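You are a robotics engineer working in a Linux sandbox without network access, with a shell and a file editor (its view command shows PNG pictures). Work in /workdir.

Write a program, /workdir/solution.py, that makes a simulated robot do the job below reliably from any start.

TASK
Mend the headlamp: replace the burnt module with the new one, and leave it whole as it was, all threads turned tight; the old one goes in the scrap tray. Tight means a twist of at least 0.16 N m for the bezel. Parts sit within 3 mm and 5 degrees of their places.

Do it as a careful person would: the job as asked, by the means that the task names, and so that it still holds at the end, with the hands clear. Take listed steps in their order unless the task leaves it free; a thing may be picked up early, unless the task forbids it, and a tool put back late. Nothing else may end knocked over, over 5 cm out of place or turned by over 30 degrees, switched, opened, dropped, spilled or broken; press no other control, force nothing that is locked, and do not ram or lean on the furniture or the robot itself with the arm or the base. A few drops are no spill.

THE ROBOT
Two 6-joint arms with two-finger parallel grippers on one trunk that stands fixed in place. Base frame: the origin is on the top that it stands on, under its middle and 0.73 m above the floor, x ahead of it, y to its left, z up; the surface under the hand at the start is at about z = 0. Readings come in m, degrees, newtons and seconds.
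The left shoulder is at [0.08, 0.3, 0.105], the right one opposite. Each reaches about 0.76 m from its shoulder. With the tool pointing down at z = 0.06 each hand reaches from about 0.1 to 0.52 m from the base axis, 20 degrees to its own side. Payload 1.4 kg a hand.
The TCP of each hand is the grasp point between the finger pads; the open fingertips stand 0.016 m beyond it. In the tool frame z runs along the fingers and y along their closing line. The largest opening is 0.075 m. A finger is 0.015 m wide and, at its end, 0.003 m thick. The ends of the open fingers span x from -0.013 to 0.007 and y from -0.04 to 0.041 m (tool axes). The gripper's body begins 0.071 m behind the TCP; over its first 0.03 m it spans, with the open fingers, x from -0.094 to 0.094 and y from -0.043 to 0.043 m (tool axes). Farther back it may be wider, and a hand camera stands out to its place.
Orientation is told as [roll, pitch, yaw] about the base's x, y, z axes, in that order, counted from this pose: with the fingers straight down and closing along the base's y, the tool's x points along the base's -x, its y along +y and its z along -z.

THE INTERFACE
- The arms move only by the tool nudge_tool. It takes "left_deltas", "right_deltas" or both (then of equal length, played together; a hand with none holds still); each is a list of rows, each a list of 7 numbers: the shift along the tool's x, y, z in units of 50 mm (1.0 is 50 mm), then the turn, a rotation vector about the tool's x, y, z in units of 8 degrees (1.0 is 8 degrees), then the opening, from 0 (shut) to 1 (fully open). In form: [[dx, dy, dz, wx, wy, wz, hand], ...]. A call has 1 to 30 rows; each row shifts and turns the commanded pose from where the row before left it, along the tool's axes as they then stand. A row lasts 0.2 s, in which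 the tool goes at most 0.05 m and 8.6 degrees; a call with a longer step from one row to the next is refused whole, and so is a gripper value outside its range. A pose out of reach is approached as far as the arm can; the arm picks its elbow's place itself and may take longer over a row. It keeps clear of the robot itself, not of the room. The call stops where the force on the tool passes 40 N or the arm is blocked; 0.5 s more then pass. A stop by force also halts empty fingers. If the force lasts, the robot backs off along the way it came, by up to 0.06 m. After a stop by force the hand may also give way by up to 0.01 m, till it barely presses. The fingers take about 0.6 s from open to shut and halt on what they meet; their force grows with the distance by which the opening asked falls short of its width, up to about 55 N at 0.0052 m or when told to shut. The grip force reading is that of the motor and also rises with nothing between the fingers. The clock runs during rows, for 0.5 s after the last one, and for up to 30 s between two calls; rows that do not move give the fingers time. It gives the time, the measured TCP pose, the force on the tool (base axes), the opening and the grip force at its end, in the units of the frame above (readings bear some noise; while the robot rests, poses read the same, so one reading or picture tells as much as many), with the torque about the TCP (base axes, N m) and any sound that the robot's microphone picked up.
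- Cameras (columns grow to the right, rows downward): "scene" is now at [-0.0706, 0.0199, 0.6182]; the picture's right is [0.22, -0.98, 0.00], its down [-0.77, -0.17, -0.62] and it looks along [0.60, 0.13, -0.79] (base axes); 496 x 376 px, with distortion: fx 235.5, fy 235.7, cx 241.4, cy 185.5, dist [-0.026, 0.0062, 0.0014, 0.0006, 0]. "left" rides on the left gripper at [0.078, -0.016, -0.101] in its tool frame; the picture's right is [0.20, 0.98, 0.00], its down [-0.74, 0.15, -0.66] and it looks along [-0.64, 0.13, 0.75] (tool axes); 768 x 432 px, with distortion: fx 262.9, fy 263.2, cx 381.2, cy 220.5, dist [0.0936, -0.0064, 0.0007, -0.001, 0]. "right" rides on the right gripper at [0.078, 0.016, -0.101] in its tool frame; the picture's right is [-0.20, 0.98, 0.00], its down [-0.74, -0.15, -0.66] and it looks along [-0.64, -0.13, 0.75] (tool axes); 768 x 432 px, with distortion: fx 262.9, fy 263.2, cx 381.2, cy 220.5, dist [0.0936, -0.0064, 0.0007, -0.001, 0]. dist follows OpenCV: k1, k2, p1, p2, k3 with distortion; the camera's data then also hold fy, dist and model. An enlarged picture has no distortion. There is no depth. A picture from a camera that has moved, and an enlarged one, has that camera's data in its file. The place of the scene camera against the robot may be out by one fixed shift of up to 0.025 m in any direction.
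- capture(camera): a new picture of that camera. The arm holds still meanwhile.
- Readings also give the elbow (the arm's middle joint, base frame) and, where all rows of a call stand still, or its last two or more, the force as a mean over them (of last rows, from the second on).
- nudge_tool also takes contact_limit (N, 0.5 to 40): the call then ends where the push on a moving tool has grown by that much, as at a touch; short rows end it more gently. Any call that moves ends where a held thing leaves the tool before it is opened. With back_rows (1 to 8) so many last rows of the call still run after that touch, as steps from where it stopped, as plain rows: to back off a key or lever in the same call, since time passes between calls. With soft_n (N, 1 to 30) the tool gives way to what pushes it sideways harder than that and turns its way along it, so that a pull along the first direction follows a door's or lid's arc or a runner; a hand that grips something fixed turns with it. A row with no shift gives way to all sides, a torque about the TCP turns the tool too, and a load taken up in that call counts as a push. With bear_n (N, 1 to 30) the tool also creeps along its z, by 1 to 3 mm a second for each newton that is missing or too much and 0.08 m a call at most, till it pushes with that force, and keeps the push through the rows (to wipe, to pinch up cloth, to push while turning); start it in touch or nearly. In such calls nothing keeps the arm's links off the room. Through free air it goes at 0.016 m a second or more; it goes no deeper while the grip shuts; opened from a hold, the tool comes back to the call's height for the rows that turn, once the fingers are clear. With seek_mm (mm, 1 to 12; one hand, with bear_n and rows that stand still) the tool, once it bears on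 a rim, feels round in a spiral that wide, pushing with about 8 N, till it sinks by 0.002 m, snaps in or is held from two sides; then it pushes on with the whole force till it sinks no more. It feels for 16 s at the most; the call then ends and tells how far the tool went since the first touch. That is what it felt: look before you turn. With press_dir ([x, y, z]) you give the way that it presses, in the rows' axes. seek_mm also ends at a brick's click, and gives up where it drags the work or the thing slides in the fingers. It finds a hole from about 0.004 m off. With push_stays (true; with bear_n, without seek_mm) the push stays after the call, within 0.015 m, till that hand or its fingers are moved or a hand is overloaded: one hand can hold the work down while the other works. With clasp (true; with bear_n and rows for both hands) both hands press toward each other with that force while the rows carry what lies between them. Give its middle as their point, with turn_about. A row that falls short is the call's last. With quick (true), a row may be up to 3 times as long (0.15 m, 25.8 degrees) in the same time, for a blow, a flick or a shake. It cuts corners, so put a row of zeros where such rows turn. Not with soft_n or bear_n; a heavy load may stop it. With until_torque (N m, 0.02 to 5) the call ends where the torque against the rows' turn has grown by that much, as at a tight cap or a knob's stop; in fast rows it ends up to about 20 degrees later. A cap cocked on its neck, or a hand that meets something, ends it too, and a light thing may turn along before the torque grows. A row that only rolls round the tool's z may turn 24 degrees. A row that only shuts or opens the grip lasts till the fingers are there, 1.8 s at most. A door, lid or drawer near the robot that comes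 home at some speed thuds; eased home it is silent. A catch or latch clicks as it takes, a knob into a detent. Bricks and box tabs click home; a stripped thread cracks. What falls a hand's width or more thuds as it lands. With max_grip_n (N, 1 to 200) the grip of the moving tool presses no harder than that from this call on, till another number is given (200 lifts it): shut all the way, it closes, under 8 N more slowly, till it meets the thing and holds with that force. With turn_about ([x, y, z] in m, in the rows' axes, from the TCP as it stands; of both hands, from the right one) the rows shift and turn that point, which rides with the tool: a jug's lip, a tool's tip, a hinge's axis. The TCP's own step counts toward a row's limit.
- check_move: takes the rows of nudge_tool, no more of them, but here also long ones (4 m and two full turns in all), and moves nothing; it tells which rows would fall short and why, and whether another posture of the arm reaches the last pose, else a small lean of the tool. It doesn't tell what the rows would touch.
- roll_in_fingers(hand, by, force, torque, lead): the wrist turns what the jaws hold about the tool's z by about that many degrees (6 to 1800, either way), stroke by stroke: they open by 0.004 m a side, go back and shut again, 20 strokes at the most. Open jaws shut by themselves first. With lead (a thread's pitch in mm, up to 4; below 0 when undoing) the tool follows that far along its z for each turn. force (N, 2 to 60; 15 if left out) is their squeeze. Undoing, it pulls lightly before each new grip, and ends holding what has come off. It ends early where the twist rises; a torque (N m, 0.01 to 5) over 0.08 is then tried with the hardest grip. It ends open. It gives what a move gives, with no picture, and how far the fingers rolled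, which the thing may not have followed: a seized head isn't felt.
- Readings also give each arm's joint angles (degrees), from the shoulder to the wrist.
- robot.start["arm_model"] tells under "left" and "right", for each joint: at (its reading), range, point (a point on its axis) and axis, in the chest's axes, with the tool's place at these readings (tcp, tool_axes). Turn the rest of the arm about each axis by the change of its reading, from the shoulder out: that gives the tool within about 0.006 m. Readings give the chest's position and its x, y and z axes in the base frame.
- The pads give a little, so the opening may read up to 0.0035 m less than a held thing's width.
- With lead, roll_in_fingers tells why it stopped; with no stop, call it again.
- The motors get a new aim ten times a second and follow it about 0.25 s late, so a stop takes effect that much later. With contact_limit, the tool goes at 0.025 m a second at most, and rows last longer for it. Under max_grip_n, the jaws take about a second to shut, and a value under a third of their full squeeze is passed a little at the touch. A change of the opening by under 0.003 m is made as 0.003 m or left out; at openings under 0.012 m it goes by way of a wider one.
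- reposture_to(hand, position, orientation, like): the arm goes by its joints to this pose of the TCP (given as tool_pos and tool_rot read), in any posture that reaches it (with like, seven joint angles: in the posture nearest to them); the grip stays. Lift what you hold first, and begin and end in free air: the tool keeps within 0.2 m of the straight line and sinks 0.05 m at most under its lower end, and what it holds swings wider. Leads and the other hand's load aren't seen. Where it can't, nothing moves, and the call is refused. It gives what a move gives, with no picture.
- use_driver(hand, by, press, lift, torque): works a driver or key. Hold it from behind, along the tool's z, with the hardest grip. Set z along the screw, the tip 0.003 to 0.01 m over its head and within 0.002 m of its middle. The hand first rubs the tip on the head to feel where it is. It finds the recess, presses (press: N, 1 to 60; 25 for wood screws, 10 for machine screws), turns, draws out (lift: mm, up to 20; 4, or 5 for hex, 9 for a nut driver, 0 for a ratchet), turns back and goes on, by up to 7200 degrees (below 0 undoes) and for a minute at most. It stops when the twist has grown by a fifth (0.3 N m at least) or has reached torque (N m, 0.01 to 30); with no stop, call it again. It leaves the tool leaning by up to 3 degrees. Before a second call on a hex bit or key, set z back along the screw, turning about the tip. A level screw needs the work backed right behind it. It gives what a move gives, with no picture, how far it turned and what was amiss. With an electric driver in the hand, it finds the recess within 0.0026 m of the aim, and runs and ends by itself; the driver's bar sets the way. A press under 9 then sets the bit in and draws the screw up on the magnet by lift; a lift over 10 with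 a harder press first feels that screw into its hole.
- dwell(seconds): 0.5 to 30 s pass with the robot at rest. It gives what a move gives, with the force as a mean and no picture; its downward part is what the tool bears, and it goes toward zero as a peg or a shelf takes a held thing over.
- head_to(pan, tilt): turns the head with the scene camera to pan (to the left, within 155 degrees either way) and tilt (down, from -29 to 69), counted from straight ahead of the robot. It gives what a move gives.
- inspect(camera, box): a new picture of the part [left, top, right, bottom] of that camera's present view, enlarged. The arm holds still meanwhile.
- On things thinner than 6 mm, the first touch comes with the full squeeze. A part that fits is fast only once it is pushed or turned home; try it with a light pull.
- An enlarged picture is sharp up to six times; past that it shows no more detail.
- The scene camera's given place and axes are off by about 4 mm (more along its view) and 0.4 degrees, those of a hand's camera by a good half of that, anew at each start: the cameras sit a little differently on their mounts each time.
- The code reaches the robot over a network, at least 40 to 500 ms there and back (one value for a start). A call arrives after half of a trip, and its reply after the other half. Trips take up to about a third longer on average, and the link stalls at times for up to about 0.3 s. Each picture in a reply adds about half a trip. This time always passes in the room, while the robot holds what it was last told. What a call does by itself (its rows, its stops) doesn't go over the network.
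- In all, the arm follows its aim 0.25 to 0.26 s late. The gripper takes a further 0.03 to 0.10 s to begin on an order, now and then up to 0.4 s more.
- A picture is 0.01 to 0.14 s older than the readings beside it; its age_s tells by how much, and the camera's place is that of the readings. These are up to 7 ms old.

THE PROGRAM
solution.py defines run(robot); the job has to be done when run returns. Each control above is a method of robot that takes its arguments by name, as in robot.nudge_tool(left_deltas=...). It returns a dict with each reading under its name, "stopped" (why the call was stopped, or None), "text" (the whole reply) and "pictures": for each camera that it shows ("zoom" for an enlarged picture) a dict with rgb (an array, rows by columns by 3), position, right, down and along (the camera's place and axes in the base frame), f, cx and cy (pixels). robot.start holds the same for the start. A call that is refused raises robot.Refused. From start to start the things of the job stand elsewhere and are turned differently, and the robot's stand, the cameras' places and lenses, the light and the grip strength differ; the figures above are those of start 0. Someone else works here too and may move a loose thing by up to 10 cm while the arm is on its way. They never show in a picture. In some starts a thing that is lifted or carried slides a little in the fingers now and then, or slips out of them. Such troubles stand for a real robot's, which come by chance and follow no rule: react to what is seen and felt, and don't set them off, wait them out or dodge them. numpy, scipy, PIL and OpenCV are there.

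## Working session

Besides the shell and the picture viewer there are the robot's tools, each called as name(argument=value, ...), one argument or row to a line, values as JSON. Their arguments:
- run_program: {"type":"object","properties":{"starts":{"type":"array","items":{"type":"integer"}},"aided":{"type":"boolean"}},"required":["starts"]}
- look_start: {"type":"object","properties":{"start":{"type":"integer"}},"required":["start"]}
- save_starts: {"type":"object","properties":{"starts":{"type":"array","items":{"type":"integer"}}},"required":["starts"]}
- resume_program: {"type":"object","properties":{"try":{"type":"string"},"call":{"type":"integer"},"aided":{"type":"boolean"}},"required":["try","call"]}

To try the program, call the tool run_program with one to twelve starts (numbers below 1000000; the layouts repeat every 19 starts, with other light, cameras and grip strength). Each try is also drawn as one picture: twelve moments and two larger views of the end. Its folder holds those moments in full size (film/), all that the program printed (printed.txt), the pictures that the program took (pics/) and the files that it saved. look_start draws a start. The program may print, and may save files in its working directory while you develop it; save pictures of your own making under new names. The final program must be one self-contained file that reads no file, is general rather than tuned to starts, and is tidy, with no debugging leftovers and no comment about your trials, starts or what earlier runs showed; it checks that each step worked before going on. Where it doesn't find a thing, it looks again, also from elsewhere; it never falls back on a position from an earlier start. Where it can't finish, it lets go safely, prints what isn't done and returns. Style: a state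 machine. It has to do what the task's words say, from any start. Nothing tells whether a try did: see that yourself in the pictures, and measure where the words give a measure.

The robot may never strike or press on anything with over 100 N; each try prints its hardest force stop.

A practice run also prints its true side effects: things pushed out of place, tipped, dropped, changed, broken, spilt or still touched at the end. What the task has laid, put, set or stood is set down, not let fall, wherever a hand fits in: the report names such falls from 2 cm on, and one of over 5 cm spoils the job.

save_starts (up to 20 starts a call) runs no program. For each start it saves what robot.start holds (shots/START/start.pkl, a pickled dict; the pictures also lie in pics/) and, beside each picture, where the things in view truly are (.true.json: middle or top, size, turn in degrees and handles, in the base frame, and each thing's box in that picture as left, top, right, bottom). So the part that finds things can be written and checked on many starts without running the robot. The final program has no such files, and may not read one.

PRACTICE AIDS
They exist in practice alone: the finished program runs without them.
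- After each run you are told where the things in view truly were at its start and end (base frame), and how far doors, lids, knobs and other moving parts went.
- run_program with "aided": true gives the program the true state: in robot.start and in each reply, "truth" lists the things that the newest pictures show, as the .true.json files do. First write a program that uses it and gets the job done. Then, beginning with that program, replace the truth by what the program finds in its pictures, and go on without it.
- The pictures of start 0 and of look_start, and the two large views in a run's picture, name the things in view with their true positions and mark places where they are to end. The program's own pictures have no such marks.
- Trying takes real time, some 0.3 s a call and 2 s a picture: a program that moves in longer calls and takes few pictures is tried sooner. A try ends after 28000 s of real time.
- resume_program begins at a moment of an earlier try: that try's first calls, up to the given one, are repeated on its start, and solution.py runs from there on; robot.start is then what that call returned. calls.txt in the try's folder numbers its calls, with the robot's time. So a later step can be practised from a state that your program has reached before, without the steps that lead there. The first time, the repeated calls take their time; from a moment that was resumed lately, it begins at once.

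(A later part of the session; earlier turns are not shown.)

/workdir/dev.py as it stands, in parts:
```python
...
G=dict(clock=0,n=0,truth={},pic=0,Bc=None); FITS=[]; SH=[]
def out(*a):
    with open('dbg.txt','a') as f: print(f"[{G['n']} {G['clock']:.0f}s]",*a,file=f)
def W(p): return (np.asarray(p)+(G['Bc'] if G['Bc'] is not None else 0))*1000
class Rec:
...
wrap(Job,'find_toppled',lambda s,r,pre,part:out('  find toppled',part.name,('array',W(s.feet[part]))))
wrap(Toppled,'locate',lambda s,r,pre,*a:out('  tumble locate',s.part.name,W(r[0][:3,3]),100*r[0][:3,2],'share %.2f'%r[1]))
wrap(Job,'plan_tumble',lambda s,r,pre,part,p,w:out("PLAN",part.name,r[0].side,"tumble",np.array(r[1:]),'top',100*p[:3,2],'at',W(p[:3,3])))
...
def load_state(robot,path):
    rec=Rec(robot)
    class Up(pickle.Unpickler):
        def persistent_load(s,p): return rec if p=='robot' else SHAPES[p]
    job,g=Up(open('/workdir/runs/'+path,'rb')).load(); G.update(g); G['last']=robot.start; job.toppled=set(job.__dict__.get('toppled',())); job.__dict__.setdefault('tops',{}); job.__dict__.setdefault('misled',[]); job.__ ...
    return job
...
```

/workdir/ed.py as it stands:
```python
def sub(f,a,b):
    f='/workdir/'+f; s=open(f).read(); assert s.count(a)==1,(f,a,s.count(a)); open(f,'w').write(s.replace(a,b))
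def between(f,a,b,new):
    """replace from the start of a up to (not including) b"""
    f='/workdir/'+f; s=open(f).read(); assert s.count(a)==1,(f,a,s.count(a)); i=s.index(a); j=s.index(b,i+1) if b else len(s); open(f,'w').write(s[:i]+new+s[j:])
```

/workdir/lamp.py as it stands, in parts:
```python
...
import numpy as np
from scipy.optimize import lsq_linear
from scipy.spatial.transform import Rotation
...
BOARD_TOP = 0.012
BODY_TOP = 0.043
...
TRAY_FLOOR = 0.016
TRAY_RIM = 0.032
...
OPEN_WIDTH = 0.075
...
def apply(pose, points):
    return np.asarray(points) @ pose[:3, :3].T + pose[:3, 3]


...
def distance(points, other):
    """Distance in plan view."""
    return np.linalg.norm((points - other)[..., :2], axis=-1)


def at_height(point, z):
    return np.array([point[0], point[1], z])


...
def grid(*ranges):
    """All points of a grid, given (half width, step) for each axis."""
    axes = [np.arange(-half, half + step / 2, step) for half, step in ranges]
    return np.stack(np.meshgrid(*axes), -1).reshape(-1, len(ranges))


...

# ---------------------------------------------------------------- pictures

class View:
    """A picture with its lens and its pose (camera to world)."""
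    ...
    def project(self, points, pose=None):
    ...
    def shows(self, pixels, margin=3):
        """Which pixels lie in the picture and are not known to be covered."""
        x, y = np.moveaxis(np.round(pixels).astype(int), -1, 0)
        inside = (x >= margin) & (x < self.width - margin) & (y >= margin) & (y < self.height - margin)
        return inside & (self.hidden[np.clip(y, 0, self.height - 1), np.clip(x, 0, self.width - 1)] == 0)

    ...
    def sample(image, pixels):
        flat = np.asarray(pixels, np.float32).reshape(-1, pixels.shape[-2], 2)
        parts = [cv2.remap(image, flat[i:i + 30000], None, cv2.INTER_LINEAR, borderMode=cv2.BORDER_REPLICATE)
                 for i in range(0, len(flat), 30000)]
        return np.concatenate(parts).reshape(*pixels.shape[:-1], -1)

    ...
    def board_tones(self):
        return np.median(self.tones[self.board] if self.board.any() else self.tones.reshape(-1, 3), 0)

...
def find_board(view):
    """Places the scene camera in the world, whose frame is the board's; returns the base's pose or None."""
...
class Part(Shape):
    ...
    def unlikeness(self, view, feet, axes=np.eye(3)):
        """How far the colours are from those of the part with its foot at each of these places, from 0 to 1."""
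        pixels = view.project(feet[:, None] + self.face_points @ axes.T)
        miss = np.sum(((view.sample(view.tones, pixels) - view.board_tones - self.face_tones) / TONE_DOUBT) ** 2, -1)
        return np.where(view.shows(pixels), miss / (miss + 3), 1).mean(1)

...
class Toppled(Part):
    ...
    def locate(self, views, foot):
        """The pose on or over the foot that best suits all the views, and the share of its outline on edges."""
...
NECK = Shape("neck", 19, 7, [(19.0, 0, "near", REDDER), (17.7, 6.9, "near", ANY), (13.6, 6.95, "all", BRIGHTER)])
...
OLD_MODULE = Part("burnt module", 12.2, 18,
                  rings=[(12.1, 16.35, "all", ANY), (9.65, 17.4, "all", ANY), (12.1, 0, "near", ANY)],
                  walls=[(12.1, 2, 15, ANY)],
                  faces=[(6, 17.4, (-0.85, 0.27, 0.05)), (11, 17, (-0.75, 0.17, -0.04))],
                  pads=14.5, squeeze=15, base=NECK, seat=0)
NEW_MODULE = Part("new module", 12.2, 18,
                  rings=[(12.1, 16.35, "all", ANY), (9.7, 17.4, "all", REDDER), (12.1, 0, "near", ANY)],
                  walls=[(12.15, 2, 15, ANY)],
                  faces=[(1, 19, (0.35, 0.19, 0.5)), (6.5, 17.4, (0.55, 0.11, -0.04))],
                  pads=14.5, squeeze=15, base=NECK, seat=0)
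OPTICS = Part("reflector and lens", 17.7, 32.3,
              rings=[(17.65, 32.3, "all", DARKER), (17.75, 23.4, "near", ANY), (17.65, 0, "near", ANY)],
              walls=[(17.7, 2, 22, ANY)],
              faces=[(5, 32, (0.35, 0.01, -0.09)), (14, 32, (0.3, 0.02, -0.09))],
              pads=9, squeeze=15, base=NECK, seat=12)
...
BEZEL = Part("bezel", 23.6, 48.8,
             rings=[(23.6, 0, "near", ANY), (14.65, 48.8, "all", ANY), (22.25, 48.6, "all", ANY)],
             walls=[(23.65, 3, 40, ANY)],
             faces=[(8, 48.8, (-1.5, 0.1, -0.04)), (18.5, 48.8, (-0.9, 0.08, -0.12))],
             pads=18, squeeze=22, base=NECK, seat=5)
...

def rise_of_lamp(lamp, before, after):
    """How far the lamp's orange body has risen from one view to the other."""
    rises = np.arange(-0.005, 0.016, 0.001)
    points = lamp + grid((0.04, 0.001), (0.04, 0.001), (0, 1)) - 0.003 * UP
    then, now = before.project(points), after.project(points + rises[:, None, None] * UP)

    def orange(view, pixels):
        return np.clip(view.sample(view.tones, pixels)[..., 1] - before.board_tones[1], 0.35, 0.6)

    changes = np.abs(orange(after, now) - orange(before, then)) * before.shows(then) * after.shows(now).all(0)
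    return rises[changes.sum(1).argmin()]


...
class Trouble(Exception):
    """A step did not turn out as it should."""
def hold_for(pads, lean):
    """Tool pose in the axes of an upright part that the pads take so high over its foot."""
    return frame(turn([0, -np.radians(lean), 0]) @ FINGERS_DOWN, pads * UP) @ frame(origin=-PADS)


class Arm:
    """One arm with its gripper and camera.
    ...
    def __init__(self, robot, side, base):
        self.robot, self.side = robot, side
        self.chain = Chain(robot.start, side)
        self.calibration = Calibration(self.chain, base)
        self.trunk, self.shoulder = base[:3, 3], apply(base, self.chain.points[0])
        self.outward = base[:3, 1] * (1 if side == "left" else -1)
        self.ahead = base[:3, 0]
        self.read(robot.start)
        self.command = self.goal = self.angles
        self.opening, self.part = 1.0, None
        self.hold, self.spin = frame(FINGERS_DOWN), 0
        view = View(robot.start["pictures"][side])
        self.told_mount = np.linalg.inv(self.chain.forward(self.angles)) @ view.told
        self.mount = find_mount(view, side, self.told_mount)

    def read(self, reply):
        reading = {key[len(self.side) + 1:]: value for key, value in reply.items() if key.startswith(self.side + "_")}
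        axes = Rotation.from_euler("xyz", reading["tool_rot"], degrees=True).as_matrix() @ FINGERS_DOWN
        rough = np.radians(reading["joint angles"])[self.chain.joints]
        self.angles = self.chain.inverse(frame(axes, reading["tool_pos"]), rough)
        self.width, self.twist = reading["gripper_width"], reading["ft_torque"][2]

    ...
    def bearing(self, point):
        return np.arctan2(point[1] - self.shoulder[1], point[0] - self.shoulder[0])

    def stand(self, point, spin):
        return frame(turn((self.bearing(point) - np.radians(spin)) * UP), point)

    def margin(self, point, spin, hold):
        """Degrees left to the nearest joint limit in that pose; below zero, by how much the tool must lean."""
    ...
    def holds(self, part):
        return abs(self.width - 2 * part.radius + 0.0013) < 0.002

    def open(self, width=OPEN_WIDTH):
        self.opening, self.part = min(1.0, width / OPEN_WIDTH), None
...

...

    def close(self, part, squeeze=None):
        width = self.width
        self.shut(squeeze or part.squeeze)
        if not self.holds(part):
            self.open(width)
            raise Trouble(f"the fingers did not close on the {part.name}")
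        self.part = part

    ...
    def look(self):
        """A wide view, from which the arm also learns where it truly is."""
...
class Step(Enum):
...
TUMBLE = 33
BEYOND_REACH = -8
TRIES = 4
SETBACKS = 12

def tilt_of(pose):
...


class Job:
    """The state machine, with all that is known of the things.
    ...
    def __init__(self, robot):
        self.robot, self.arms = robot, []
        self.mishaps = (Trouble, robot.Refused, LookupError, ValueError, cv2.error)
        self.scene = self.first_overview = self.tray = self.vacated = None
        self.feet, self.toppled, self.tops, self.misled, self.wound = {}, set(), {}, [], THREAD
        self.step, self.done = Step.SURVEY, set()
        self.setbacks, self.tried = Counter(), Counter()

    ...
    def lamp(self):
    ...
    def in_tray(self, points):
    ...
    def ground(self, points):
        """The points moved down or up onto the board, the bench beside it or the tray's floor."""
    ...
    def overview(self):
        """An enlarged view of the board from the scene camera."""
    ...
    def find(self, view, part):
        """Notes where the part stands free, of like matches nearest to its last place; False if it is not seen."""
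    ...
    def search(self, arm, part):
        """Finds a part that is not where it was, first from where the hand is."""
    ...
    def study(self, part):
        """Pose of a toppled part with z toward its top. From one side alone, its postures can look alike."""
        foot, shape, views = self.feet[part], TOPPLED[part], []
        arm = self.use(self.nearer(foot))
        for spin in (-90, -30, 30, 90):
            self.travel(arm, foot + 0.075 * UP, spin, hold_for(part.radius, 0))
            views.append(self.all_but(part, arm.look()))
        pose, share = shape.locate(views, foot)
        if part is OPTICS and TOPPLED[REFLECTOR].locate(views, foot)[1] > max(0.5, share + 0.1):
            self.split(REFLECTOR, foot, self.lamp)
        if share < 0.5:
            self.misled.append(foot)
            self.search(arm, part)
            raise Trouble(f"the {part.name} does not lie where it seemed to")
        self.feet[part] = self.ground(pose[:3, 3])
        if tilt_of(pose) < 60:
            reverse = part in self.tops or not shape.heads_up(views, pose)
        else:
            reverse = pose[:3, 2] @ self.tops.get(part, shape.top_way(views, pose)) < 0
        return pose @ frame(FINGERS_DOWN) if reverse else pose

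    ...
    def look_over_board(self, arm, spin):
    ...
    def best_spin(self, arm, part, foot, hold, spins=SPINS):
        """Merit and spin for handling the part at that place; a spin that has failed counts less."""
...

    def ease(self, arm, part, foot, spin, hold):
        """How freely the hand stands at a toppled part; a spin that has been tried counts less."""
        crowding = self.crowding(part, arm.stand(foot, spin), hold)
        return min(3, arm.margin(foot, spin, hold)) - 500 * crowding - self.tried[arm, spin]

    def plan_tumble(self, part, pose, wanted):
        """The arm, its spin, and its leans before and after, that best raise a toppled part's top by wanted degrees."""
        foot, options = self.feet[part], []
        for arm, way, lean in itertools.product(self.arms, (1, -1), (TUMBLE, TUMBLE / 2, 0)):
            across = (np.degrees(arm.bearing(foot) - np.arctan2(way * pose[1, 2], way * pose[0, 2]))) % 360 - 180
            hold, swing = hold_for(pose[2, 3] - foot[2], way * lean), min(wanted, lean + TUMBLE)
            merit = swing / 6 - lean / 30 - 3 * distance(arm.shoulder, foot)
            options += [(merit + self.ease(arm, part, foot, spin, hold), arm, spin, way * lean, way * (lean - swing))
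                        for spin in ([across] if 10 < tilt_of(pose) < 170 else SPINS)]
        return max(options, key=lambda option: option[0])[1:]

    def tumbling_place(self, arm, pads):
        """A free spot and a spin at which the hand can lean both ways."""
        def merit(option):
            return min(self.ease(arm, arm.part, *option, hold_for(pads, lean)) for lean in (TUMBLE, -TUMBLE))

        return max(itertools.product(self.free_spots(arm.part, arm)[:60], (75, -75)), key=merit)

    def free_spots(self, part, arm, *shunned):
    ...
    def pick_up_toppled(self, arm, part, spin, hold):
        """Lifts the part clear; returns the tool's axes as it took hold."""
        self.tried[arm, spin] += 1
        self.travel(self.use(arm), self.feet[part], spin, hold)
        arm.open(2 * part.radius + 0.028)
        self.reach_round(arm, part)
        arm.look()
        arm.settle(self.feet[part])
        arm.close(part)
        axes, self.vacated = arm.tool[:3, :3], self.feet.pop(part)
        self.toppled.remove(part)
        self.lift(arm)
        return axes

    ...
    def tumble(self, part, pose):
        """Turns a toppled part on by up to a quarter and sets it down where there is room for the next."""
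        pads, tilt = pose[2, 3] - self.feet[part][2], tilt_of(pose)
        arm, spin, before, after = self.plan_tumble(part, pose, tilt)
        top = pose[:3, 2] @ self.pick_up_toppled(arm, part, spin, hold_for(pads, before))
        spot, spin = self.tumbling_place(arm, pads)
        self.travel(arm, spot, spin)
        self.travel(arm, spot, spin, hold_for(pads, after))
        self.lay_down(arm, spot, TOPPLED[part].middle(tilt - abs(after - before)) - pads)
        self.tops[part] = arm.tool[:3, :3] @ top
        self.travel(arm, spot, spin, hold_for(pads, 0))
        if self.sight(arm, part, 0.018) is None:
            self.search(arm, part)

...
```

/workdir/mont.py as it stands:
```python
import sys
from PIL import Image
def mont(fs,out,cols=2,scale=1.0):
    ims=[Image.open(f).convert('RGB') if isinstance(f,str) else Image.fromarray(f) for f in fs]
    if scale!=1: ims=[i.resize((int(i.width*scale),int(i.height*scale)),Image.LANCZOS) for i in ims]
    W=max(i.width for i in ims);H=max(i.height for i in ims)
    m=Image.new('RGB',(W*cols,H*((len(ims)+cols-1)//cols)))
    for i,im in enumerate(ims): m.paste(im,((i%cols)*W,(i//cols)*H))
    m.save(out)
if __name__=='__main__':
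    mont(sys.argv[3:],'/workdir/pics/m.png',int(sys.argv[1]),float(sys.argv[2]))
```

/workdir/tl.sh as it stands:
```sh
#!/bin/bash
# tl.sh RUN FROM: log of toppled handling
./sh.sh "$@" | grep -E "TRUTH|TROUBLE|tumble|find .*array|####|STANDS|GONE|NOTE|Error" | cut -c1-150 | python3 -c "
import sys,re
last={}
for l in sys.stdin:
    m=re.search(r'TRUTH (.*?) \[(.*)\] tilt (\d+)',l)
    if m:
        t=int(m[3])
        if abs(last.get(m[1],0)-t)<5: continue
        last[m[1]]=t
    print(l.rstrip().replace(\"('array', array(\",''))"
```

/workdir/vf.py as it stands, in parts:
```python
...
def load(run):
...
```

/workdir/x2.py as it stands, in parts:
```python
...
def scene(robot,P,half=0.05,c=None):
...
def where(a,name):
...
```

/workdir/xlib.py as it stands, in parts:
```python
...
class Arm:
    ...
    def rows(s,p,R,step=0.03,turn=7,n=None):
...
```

```bash
cd /workdir && diff -r src src_v7 && python3 - <<'E'
from ed import *
sub('src/00_head.py','from scipy.optimize','from scipy.ndimage import binary_erosion, binary_fill_holes\nfrom scipy.optimize')
sub('src/40_parts.py','def rise_of_lamp(','''def find_rim(views, near):
    """Points along the tray's rim round a place: the outline of what shows red at that height from all sides."""
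    steps = grid((0.09, 0.002), (0.09, 0.002), (0, 1))
    points, votes = at_height(near, TRAY_RIM) + steps.reshape(-1, len(np.unique(steps[:, 0])), 3), 0
    for view in views:
        pixels = view.project(points)
        red = view.sample(view.tones, pixels)[..., 1] - view.board_tones[1] > 0.8
        votes += view.shows(pixels) * np.where(red, 1, -3)
    area = binary_fill_holes(votes > 0)
    return points[area & ~binary_erosion(area)]


def rise_of_lamp(''')
sub('src/50_arm.py','self.opening, self.part = 1.0, None\n','self.opening, self.part, self.slack = 1.0, None, 0\n')
sub('src/50_arm.py','+ 0.0013) < 0.002\n','+ 0.0013) < self.slack\n')
sub('src/50_arm.py','''    def close(self, part, squeeze=None):
        width = self.width
''','''    def close(self, part, squeeze=None, slack=0.002):
        """Takes hold of the part, whose width between the pads may differ by slack from its diameter."""
        width, self.slack = self.width, slack
''')
J='src/60_job.py'
sub(J,'BEYOND_REACH = -8\n','BEYOND_REACH = -8\nHEMMED_IN = -3\n')
sub(J,'self.tray = self.vacated = None','self.tray = self.rim = self.vacated = None')
sub(J,'''        pose, share = shape.locate(views, foot)
''','''        (pose, share), self.rim = shape.locate(views, foot), find_rim(views, foot)
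''')
between(J,'    def ease(self','    def tumbling_place','''    def ease(self, arm, part, foot, spin, hold):
        """How freely the hand stands at a toppled part; a spin that has been tried counts less."""
        pose = arm.stand(foot, spin)
        room = [0.011, part.radius + 0.02] - np.abs(apply(np.linalg.inv(pose), self.rim)[:, :2])
        crowding = self.crowding(part, pose, hold) + 4 * room.min(1).max(initial=0)
        return min(3, arm.margin(foot, spin, hold)) - 500 * crowding - self.tried[arm, spin]

    def plan_tumble(self, part, pose, wanted):
        """The arm, its spin, and its leans before and after, that best raise a toppled part's top by wanted degrees.

        A part that is only to be moved may be taken askew.
        """
        foot, options = self.feet[part], []
        skews = [0] if wanted and 10 < tilt_of(pose) < 170 else range(-90, 90, 10)
        for arm, way, lean, skew in itertools.product(self.arms, (1, -1), (TUMBLE, TUMBLE / 2, 0), skews):
            across = np.degrees(arm.bearing(foot) - np.arctan2(way * pose[1, 2], way * pose[0, 2]))
            spin = 5 * round((across + skew) / 5) % 360 - 180
            hold, swing = hold_for(pose[2, 3] - foot[2], way * lean), min(wanted, lean + TUMBLE)
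            merit = swing / 6 - lean / 30 - abs(skew) / 45 - 3 * distance(arm.shoulder, foot)
            options.append((merit + self.ease(arm, part, foot, spin, hold), arm, spin, way * lean, way * (lean - swing)))
        return max(options, key=lambda option: option[0])[1:]

''')
sub(J,'''        arm.close(part)
        axes, self''','''        arm.close(part, slack=0.8 * part.radius)
        axes, self''')
sub(J,'''        """Turns a toppled part on by up to a quarter and sets it down where there is room for the next."""
        pads, tilt = pose[2, 3] - self.feet[part][2], tilt_of(pose)
        arm, spin, before, after = self.plan_tumble(part, pose, tilt)
''','''        """Turns a toppled part on by up to a quarter and sets it down where there is room for the next.

        One that is hemmed in is first brought there as it lies, if the fingers span it askew.
        """
        pads, tilt = pose[2, 3] - self.feet[part][2], tilt_of(pose)
        arm, spin, before, after = self.plan_tumble(part, pose, tilt)
        if part is not BEZEL and self.ease(arm, part, self.feet[part], spin, hold_for(pads, before)) < HEMMED_IN:
            arm, spin, before, after = self.plan_tumble(part, pose, 0)
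''')
sub('dev.py',"[setattr(a,'trunk',a.calibration.base[:3,3]) for a in job.arms];","[(setattr(a,'trunk',a.calibration.base[:3,3]),a.__dict__.setdefault('slack',.002)) for a in job.arms];")
open('dev.py','a').write('''
def fr(views,near,f=lamp.find_rim):
    r=f(views,near); out('  tumble rim',len(r),'nearest',round(1000*float(distance(r,near).min(initial=1))))
    ims=[]
    for v in views:
        im=np.ascontiguousarray(v.rgb if hasattr(v,'rgb') else v.image).astype(np.uint8).copy()
        for p in (v.project(r) if len(r) else []): cv2.circle(im,(int(p[0]),int(p[1])),1,(255,255,0),-1)
        ims.append(im[:300,160:600])
    cv2.imwrite(f"rim_{G['n']}.jpg",np.hstack(ims)[...,::-1]); return r
lamp.find_rim=fr
''')
E
sed -n 3,31p src/20_view.py; python3 build.py; awk 'length>120' lamp.py; sed -n 195,204p runs/062_start515/calls.txt; sed -n 305,311p runs/053_start412/calls.txt; grep -n "TRUTH burnt" runs/053_start412/dbg.txt | sed -n 1,60p | tail -25 | cut -c1-110
```

```text
class View:
    """A picture with its lens and its pose (camera to world)."""

    def __init__(self, picture):
        self.rgb = np.asarray(picture["rgb"], np.float32)
        self.height, self.width = self.rgb.shape[:2]
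        self.focal = np.array([picture["f"], picture.get("fy", picture["f"])])
        self.centre = np.array([picture["cx"], picture["cy"]])
        self.lens = np.array(picture.get("dist", np.zeros(5)), float)
        axes = np.stack([picture["right"], picture["down"], picture["along"]], 1)
        self.told = frame(square_up(axes), picture["position"])
        self.pose = self.told
        self.hidden = np.zeros((self.height, self.width), np.uint8)

    def local(self, points, pose=None):
        pose = self.pose if pose is None else pose
        return (np.asarray(points) - pose[:3, 3]) @ pose[:3, :3]

    def project(self, points, pose=None):
        local = self.local(points, pose)
        flat = np.clip(local[..., :2] / np.maximum(local[..., 2:], 1e-3), -2.5, 2.5)
        x, y = flat[..., 0], flat[..., 1]
        k1, k2, p1, p2, k3 = self.lens
        r2 = np.minimum(x * x + y * y, 6.0)
        gain = 1 + r2 * (k1 + r2 * (k2 + r2 * k3))
        bent = np.stack([x * gain + 2 * p1 * x * y + p2 * (r2 + 2 * x * x),
                         y * gain + 2 * p2 * x * y + p1 * (r2 + 2 * y * y)], -1)
        return bent * self.focal + self.centre

            options.append((merit + self.ease(arm, part, foot, spin, hold), arm, spin, way * lean, way * (lean - swing)))
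195 282.5 s nudge_tool
196 284.1 s nudge_tool
197 284.2 s capture
198 284.5 s inspect
199 285.6 s nudge_tool
200 287.9 s nudge_tool
201 289.0 s nudge_tool
202 292.3 s nudge_tool
203 293.3 s nudge_tool
204 293.5 s capture
305 456.7 s capture
306 456.8 s inspect
307 458.3 s nudge_tool
308 461.8 s nudge_tool
309 462.9 s nudge_tool
310 464.5 s nudge_tool
311 465.5 s nudge_tool
160:[116 191s]       TRUTH burnt module [270.0 100.0  43.0] tilt 0 yaw -89.0
235:[160 229s]       TRUTH burnt module [269.0 100.0  43.0] tilt 0 yaw -89.0
540:[304 456s]       TRUTH burnt module [269.0 100.0  74.0] tilt 1 yaw -88.0
547:[307 458s]       TRUTH burnt module [313.0 246.0  11.0] tilt 90 yaw 1.0
548:[308 462s]       TRUTH burnt module [318.0 246.0   8.0] tilt 90 yaw 1.0
640:[351 559s]       TRUTH burnt module [319.0 246.0   7.0] tilt 90 yaw 1.0
643:[352 564s]       TRUTH burnt module [321.0 245.0   7.0] tilt 90 yaw 0.0
825:[437 757s]       TRUTH burnt module [334.0 243.0   8.0] tilt 90 yaw 0.0
830:[438 759s]       TRUTH burnt module [336.0 243.0   8.0] tilt 90 yaw 0.0
850:[454 799s]       TRUTH burnt module [334.0 243.0   7.0] tilt 90 yaw -1.0
874:[471 840s]       TRUTH burnt module [333.0 243.0   7.0] tilt 90 yaw 2.0
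897:[488 881s]       TRUTH burnt module [331.0 243.0   7.0] tilt 90 yaw 3.0
899:[489 882s]       TRUTH burnt module [327.0 243.0   8.0] tilt 90 yaw 3.0
921:[505 922s]       TRUTH burnt module [325.0 243.0  10.0] tilt 90 yaw 3.0
944:[522 964s]       TRUTH burnt module [324.0 243.0  10.0] tilt 90 yaw 3.0
967:[539 1005s]       TRUTH burnt module [323.0 243.0  10.0] tilt 90 yaw 2.0
990:[557 1046s]       TRUTH burnt module [321.0 244.0  10.0] tilt 90 yaw 7.0
```

```bash
cd /workdir && python3 - <<'E'
from ed import *
sub('src/60_job.py','''            merit = swing / 6 - lean / 30 - abs(skew) / 45 - 3 * distance(arm.shoulder, foot)
            options.append((merit + self.ease(arm, part, foot, spin, hold), arm, spin, way * lean, way * (lean - swing)))
''','''            merit = self.ease(arm, part, foot, spin, hold) + swing / 6 - lean / 30 - abs(skew) / 45
            options.append((merit - 3 * distance(arm.shoulder, foot), arm, spin, way * lean, way * (lean - swing)))
''')
E
python3 build.py; awk 'length>120' lamp.py; cat runs/062_start515/pics/006_zoom.json | head -c 600; echo
cat > exp.py <<'E'
from dev import *
import json
from PIL import Image
def until(step):
    def script(job):
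        class Stop(BaseException): pass
        def stop(): raise Stop
        setattr(job,step,stop)
        try: job.run()
        except Stop: out('REACHED',step); print('reached',step)
    return script
def rebuilt(robot):
    start=pickle.load(open('/workdir/shots/515/start.pkl','rb'))
    rec=Rec(robot); now=robot.start; rec.start=start; G['last']=now; G['n']=201; G['Bc']=np.array([.365,0,0])
    job=Job(rec); job.scene=View(start['pictures']['scene']); base=find_board(job.scene)
    job.arms=[Arm(rec,s,base) for s in ('left','right')]
    for a in job.arms: a.read(now); a.command=a.goal=a.angles; a.look()
    p=json.load(open('/workdir/runs/062_start515/pics/006_zoom.json')); p['rgb']=np.array(Image.open('/workdir/runs/062_start515/pics/006_zoom.png').convert('RGB'))
    job.first_overview=View(p); job.first_overview.pose=job.scene.pose
    job.tray=np.array([.05,.185,TRAY_FLOOR]); job.feet={NECK:np.array([-.0455,0,BODY_TOP])}
    for a in job.arms:
        for spin in (-50,50,0): job.look_over_board(a,spin)
    v=job.overview()
    for part in (BEZEL,NEW_MODULE,OPTICS): job.find(v,part) or job.find(a.look(),part)
    job.feet[OLD_MODULE]=np.array([.04,.12,BOARD_TOP]); job.toppled.add(OLD_MODULE)
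    job.done={Step.SURVEY,Step.UNSCREW,Step.PARK_BEZEL,Step.PARK_OPTICS}; job.wound=0; job.step=Step.SCRAP_OLD
    until('fit_new')(job)
SCRIPTS={289:(rebuilt,),463:('053_start412/state_309_SCRAP_OLD.pkl',until('fit_new'))}
E
cat > stub.py <<'E'
import sys
sys.path.insert(0,'/workdir')
import dev
from exp import SCRIPTS
def run(robot):
    t=robot.start['clock']
    s=SCRIPTS[min(SCRIPTS,key=lambda k:abs(k-t))] if t>1 else ()
    if len(s)==1: s[0](robot)
    else: dev.run(robot,*s)
E
cp stub.py solution.py
```

```text
{"position": [-0.0686, -0.0193, 0.6205], "right": [-0.2072, -0.9783, 0.0], "down": [-0.7527, 0.1594, -0.6387], "along": [0.6249, -0.1323, -0.7694], "f": 504.5, "cx": 311.0, "cy": 94.4, "age_s": 0.049}
```

resume_program(
  try="062_start515",
  call=201,
  aided=true,
)

```text
start 515: the program ran to its end; ended at 458 s after 82 calls; force stops 0; side effects: none; picture: runs/064_start515/film.png
truly, at the start (base frame, m): new module middle [0.424, -0.172, 0.023], turned -56.0 degrees; lens middle [0.32, 0.0, 0.08], turned -90.0 degrees; bezel middle [0.32, 0.0, 0.067], turned -90.0 degrees; scrap tray top [0.415, 0.185, 0.016], turned -90.0 degrees; scrap tray middle [0.415, 0.185, 0.022], turned -90.0 degrees; headlamp board middle [0.365, 0.0, 0.012], turned -90.0 degrees; headlamp body middle [0.319, 0.0, 0.031], turned -90.0 degrees; headlamp leaflet middle [0.633, 0.0, 0.133], turned -90.0 degrees
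truly, at the end (base frame, m): new module middle [0.424, -0.172, 0.023], turned -56.0 degrees; reflector middle [0.395, -0.081, 0.024], turned -93.0 degrees; lens middle [0.395, -0.081, 0.037], turned -95.0 degrees; bezel middle [0.24, -0.082, 0.036], turned 29.0 degrees; burnt module middle [0.419, 0.182, 0.028], turned -18.0 degrees; scrap tray top [0.415, 0.185, 0.016], turned -90.0 degrees; scrap tray middle [0.415, 0.185, 0.022], turned -90.0 degrees; headlamp board middle [0.365, 0.0, 0.012], turned -90.0 degrees; headlamp body middle [0.319, 0.0, 0.031], turned -90.0 degrees; headlamp leaflet middle [0.633, 0.0, 0.133], turned -90.0 degrees
Trying to put the burnt module in the scrap tray: the burnt module has toppled.
reached fit_new
```

```bash
cd /workdir && ./tl.sh 064_start515 0 | head -40; grep -E "close|open" runs/064_start515/dbg.txt | cut -c1-150; ls runs/064_start515/*.jpg; python3 mont.py 1 0.8 runs/064_start515/rim_*.jpg
```

```text
[202 289s] TRUTH burnt module [413.0 121.0 9.0] tilt 90 yaw -47.0
[217 314s] find bezel 217 [241.5, -83.5, 12.0]))
[218 314s] find new module 218 [ 423.5, -172.5, 12.0]))
[219 314s] find reflector and lens 219 [395.5, -80.5, 12.0]))
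[228 331s] tumble locate burnt module [414.0 122.3 24.1] [-72.6 -68.1 -9.6] share 0.70
[228 331s] tumble rim 170 nearest 21
[228 331s] PLAN burnt module left tumble [80 0 0] top [-72.6 -68.1 -9.6] at [414.0 122.3 24.1]
[251 381s] tumble locate burnt module [420.0 183.0 26.5] [-37.8 -92.5 3.5] share 0.50
[251 381s] tumble rim 144 nearest 32
[275 445s] find toppled burnt module [434.5, 191.5, 16.0]))
[275 445s] !!!! TROUBLE the burnt module has toppled
[283 458s] tumble locate burnt module [420.2 184.2 26.3] [-32.7 -94.2 -8.0] share 0.56
[283 458s] tumble rim 145 nearest 14
[230 347s] open l foot [415.5 120.2  63.8] tilt 0.2 spin 80 err [ 1.4 -2.1 -1.9] F [-0.1, 0.6, 0.5] tw -0.01 w 0.054 0.1
[235 356s] close l foot [412.2 122.4  10.9] tilt 0.4 spin 80 err [-1.6 -0.0 -1.1] F [0.1, -0.9, 0.9] tw 0.0 w 0.0274 13.4
[242 365s] open l foot [415.3 184.4  12.2] tilt 0.3 spin 60 err [-0.7  1.3 -2.8] F [0.8, -0.3, 0.3] tw 0.02 w 0.0405 0.0
[269 432s] open r foot [318.3   0.1  62.3] tilt 0.3 spin 60 err [-1.1  0.0  1.0] F [-2.6, -1.9, -0.6] tw 0.01 w 0.075 0.0
[272 440s] open r foot [317.4   0.1  41.1] tilt 0.4 spin 60 err [-1.9 -0.0 -1.9] F [-0.1, -0.4, 0.3] tw 0.0 w 0.0749 0.1
runs/064_start515/rim_228.jpg
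runs/064_start515/rim_251.jpg
runs/064_start515/rim_283.jpg
```

View /workdir/pics/m.png

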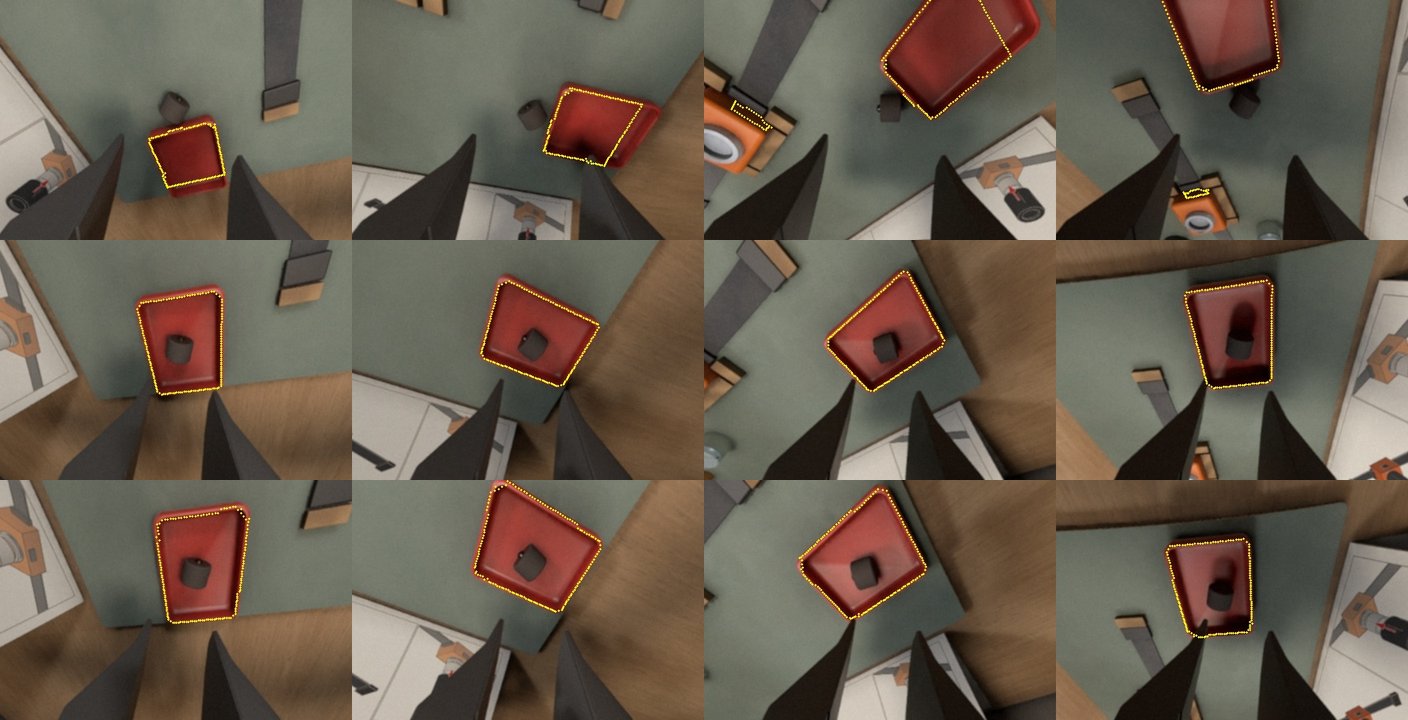

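```bash
cd /workdir && sed -n '73,93p;134,174p' src/20_view.py; grep -h "tumble locate" runs/05[0-9]*/dbg.txt | awk '{print $5,$NF}' | sort | awk '{k=$1; a[k]=a[k]" "$2} END{for(k in a) print k":"a[k]}' | cut -c1-900
```

```text
    @cached_property
    def tones(self):
        """Log brightness, redness and yellowness: edges in them outlast shadows."""
        red, green, blue = np.log(cv2.GaussianBlur(self.rgb, (0, 0), 0.8) + 20).transpose(2, 0, 1)
        return np.dstack([(red + 2 * green + blue) / 4, 1.5 * (red - green), green - blue])

    @cached_property
    def slopes(self):
        blurred = cv2.GaussianBlur(self.tones, (0, 0), 1.0)
        return [cv2.Sobel(blurred, cv2.CV_32F, dx, 1 - dx, scale=0.5) for dx in (1, 0)]

    def novelty(self, before, points, size):
        """How much each point shows a patch of about that size with edges that an earlier picture lacked."""
        now, then = np.dstack(self.slopes), np.dstack(before.slopes)
        new = np.linalg.norm([now, now - then], axis=-1).min(0)
        new = np.float32(np.clip(new / EDGE_FLOOR / 2 - 1, 0, 1) * (1 - self.hidden))
        sigma = size * self.pixels_per_metre(points.mean(0))
        patches = cv2.GaussianBlur(new, (0, 0), 0.7 * sigma) - cv2.GaussianBlur(new, (0, 0), 2 * sigma)
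        return self.sample(patches, self.project(points[:, None])).ravel()

    @cached_property
    def normals(self, points, ways, pose=None):
        """Pixels of outline points and the picture's normals there, from (tangent, outward) pairs in space."""
        pixels = self.project(points, pose)
        along = unit(self.project(points + 1e-4 * ways[..., 0, :], pose) - pixels)
        normals = along[..., ::-1] * [1, -1]
        side = np.sum((self.project(points + 1e-4 * ways[..., 1, :], pose) - pixels) * normals, -1, keepdims=True)
        return pixels, np.where(side < 0, -normals, normals)

    def support(self, pixels, normals, outside):
        """How well candidate outlines (candidates x points x 2) lie on edges, from 0 to 1."""
        dx, dy = (self.sample(slope, pixels) for slope in self.slopes)
        across = dx * normals[..., :1] + dy * normals[..., 1:]
        along = dx * normals[..., 1:] - dy * normals[..., :1]
        strength = np.maximum(np.linalg.norm(across, axis=-1) - np.linalg.norm(along, axis=-1), 0)
        shown = self.shows(pixels)
        merit = shown * (np.sum(across * outside, -1) >= 0) * strength / (strength + 2 * EDGE_FLOOR)
        return merit.sum(-1) / np.maximum(shown.sum(-1), 0.5 * shown.shape[-1])

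    def edges(self, pixels, normals, reach, outside, image=None):
        """Finds the edge across each normal; outside tells how the tones change across it.

        Returns the edge pixels and which of them are clear.
        """
        image = self.tones if image is None else image
        steps = np.arange(-reach - 1.5, reach + 1.6, 0.5)
        lines = pixels[:, None] + normals[:, None] * steps[:, None]
        beside = normals[:, None, ::-1] * [1, -1]
        profile = sum(self.sample(image, lines + k * beside) for k in (-1.5, 0, 1.5)) / 3
        change = profile[:, 4:] - profile[:, :-4]
        strength = np.linalg.norm(change, axis=2)
        steps = steps[3:-3]
        before, here, after = strength[:, :-2], strength[:, 1:-1], strength[:, 2:]
        peak = (here >= before) & (here > after) & (np.sum(change[:, 1:-1] * outside[..., None, :], 2) >= 0)
        merit = peak * np.sqrt(here) * np.exp(-0.5 * (steps / (0.7 * reach)) ** 2)
        rows, best = np.arange(len(pixels)), merit.argmax(1)
        a, b, c = before[rows, best], here[rows, best], after[rows, best]
        offset = steps[best] + 0.25 * np.clip((a - c) / (a - 2 * b + c - 1e-9), -1, 1)
        clear = peak[rows, best] & (b > EDGE_FLOOR) & self.shows(pixels)
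        return pixels + normals * offset[:, None], clear


reflector: 0.26 0.26 0.32 0.32 0.35 0.36 0.36 0.36 0.37 0.38 0.39 0.41 0.42 0.44 0.46 0.49 0.52 0.53 0.56 0.57 0.57 0.57 0.58 0.59 0.60 0.61 0.61 0.63 0.63 0.63 0.63 0.64 0.65 0.66 0.68 0.69 0.69 0.69 0.70 0.70 0.71 0.71 0.71 0.72 0.74 0.74 0.74 0.76 0.77 0.81 0.81 0.84
new: 0.37 0.37 0.41 0.44 0.46 0.48 0.49 0.49 0.54 0.54 0.57 0.60 0.60 0.61 0.64 0.64 0.66 0.69 0.76
bezel: 0.26 0.35 0.35 0.35 0.38 0.40 0.40 0.41 0.43 0.44 0.44 0.45 0.46 0.46 0.46 0.47 0.49 0.50 0.50 0.51 0.54 0.57 0.57 0.57 0.58 0.59 0.60 0.60 0.60 0.60 0.60 0.61 0.61 0.62 0.62 0.62 0.65 0.65 0.67 0.69 0.69 0.71
lens: 0.34 0.35 0.39 0.40 0.48 0.48 0.51 0.63
burnt: 0.14 0.34 0.35 0.37 0.42 0.42 0.43 0.43 0.44 0.44 0.44 0.44 0.45 0.49 0.51 0.56 0.58 0.58 0.58 0.59 0.59 0.60 0.61 0.62 0.63 0.63 0.63 0.63 0.64 0.64 0.64 0.65 0.65 0.66 0.66 0.67 0.67 0.67 0.67 0.67 0.68 0.68 0.69 0.69 0.69 0.70 0.70 0.71 0.72 0.72 0.72 0.72 0.72 0.73 0.73 0.73 0.73 0.74 0.75 0.76 0.77 0.79 0.81 0.82
```

resume_program(
  try="053_start412",
  call=309,
  aided=true,
)

```text
start 412: the program ran to its end; ended at 550 s after 57 calls; force stops 0; side effects: none; picture: runs/065_start412/film.png
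truly, at the start (base frame, m): new module middle [0.391, -0.026, 0.023], turned -45.0 degrees; lens middle [0.27, 0.1, 0.08], turned -90.0 degrees; bezel middle [0.27, 0.1, 0.067], turned -90.0 degrees; scrap tray top [0.365, 0.285, 0.016], turned -90.0 degrees; scrap tray middle [0.365, 0.285, 0.022], turned -90.0 degrees; headlamp board middle [0.315, 0.1, 0.012], turned -90.0 degrees; headlamp body middle [0.269, 0.1, 0.031], turned -90.0 degrees; headlamp leaflet middle [0.583, 0.1, 0.133], turned -90.0 degrees
truly, at the end (base frame, m): new module middle [0.395, -0.028, 0.023], turned -45.0 degrees; reflector middle [0.375, 0.094, 0.024], turned 95.0 degrees; lens middle [0.374, 0.094, 0.037], turned -77.0 degrees; bezel middle [0.192, 0.019, 0.036], turned 4.0 degrees; burnt module middle [0.37, 0.288, 0.028], turned -67.0 degrees; scrap tray top [0.365, 0.287, 0.016], turned -91.0 degrees; scrap tray middle [0.365, 0.287, 0.022], turned -91.0 degrees; headlamp board middle [0.315, 0.1, 0.012], turned -90.0 degrees; headlamp body middle [0.269, 0.1, 0.031], turned -89.0 degrees; headlamp leaflet middle [0.583, 0.1, 0.133], turned -90.0 degrees
Trying to put the burnt module in the scrap tray: the burnt module cannot be taken where it seemed to stand.
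reached fit_new
```

```bash
cd /workdir && ./tl.sh 065_start412 0 | grep -v TRUTH | head; python3 - <<'E'
from ed import *
J='src/60_job.py'
sub(J,'''        if share < 0.5:
            self.misled.append(foot)
            self.search(arm, part)
            raise Trouble(f"the {part.name} does not lie where it seemed to")
        self.feet[part] = self.ground(pose[:3, 3])
''','''        found = self.ground(pose[:3, 3])
        stands_out = self.in_tray(found) and np.median([shape.unlikeness(view, found[None]) for view in views]) < 0.8
        if share < 0.5 and not stands_out:
            self.misled.append(foot)
            self.search(arm, part)
            raise Trouble(f"the {part.name} does not lie where it seemed to")
        self.feet[part] = found
''')
sub('dev.py',"""lambda s,r,pre,*a:out('  tumble locate',s.part.name,W(r[0][:3,3]),100*r[0][:3,2],'share %.2f'%r[1]))""",
"""lambda s,r,pre,vs,f:out('  tumble locate',s.part.name,W(r[0][:3,3]),100*r[0][:3,2],'unlike',[int(100*s.unlikeness(v,at_height(r[0][:3,3],f[2])[None])[0]) for v in vs],'share %.2f'%r[1]))""")
E
python3 build.py; awk 'length>120' lamp.py
cat > inj4.py <<'E'
"""dev only: lets modules go shortly before the tray; the state machine has to recover"""
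import dev,lamp,numpy as np
from dev import *
RNG=np.random.default_rng(); ARMED={}; TODO=set()
_send=Arm.send
def send(s,rows,**k):
    steps=np.linalg.norm(np.array(rows)[:,:3],axis=1)*.05
    if ARMED.get('now') and s.part and len(rows)>2 and steps.sum()>.06:
        ARMED['now']=False; left=steps[::-1].cumsum()[::-1]
        i=int(np.argmin(abs(left-RNG.uniform(.065,.095)))); op=(s.width+.005)/OPEN_WIDTH
        for r in rows[i:]: r[6]=op
        out('#### DROP',s.part.name,'row',i,'of',len(rows),'left',round(left[i]*1000))
        _send(s,rows[:i+2],**k); _send(s,[[0]*6+[op]]*2+[[0]*7]*5); s.command=s.goal=s.angles; raise Trouble('dropped')
    return _send(s,rows,**k)
Arm.send=send
_carry=Job.carry
def carry(job,arm,foot):
    if arm.part in TODO:
        TODO.discard(arm.part)
        if job.best_spin(arm,arm.part,job.tray,arm.hold)[0]>-6:
            ARMED['now']=True; _carry(job,arm,job.tray); ARMED['now']=False
    _carry(job,arm,foot)
Job.carry=carry
def run(robot):
    TODO.update({OLD_MODULE,NEW_MODULE})
    dev.run(robot)
E
cat > solution.py <<'E'
import sys
sys.path.insert(0,'/workdir')
from inj4 import run
E
```

```text
[315 468s] find burnt module 315 [315.5, 244.5, 12.0]))
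[322 475s] find burnt module 322 [317.5, 244.5, 12.0]))
[329 482s] find burnt module 329 [315.5, 244.5, 12.0]))
[336 489s] find burnt module 336 [315.5, 244.5, 12.0]))
[336 489s] !!!! TROUBLE the burnt module cannot be taken where it seemed to stand
[344 501s] tumble locate burnt module [318.2 245.1 22.9] [ 0.4 -99.8 -5.9] share 0.69
[344 501s] tumble rim 257 nearest 15
[344 501s] PLAN burnt module left tumble [-50.0 16.5 16.5] top [ 0.4 -99.8 -5.9] at [318.2 245.1 22.9]
[366 550s] tumble locate burnt module [368.9 288.0 26.8] [-92.0 -38.4 -7.6] share 0.65
[366 550s] tumble rim 145 nearest 30
```

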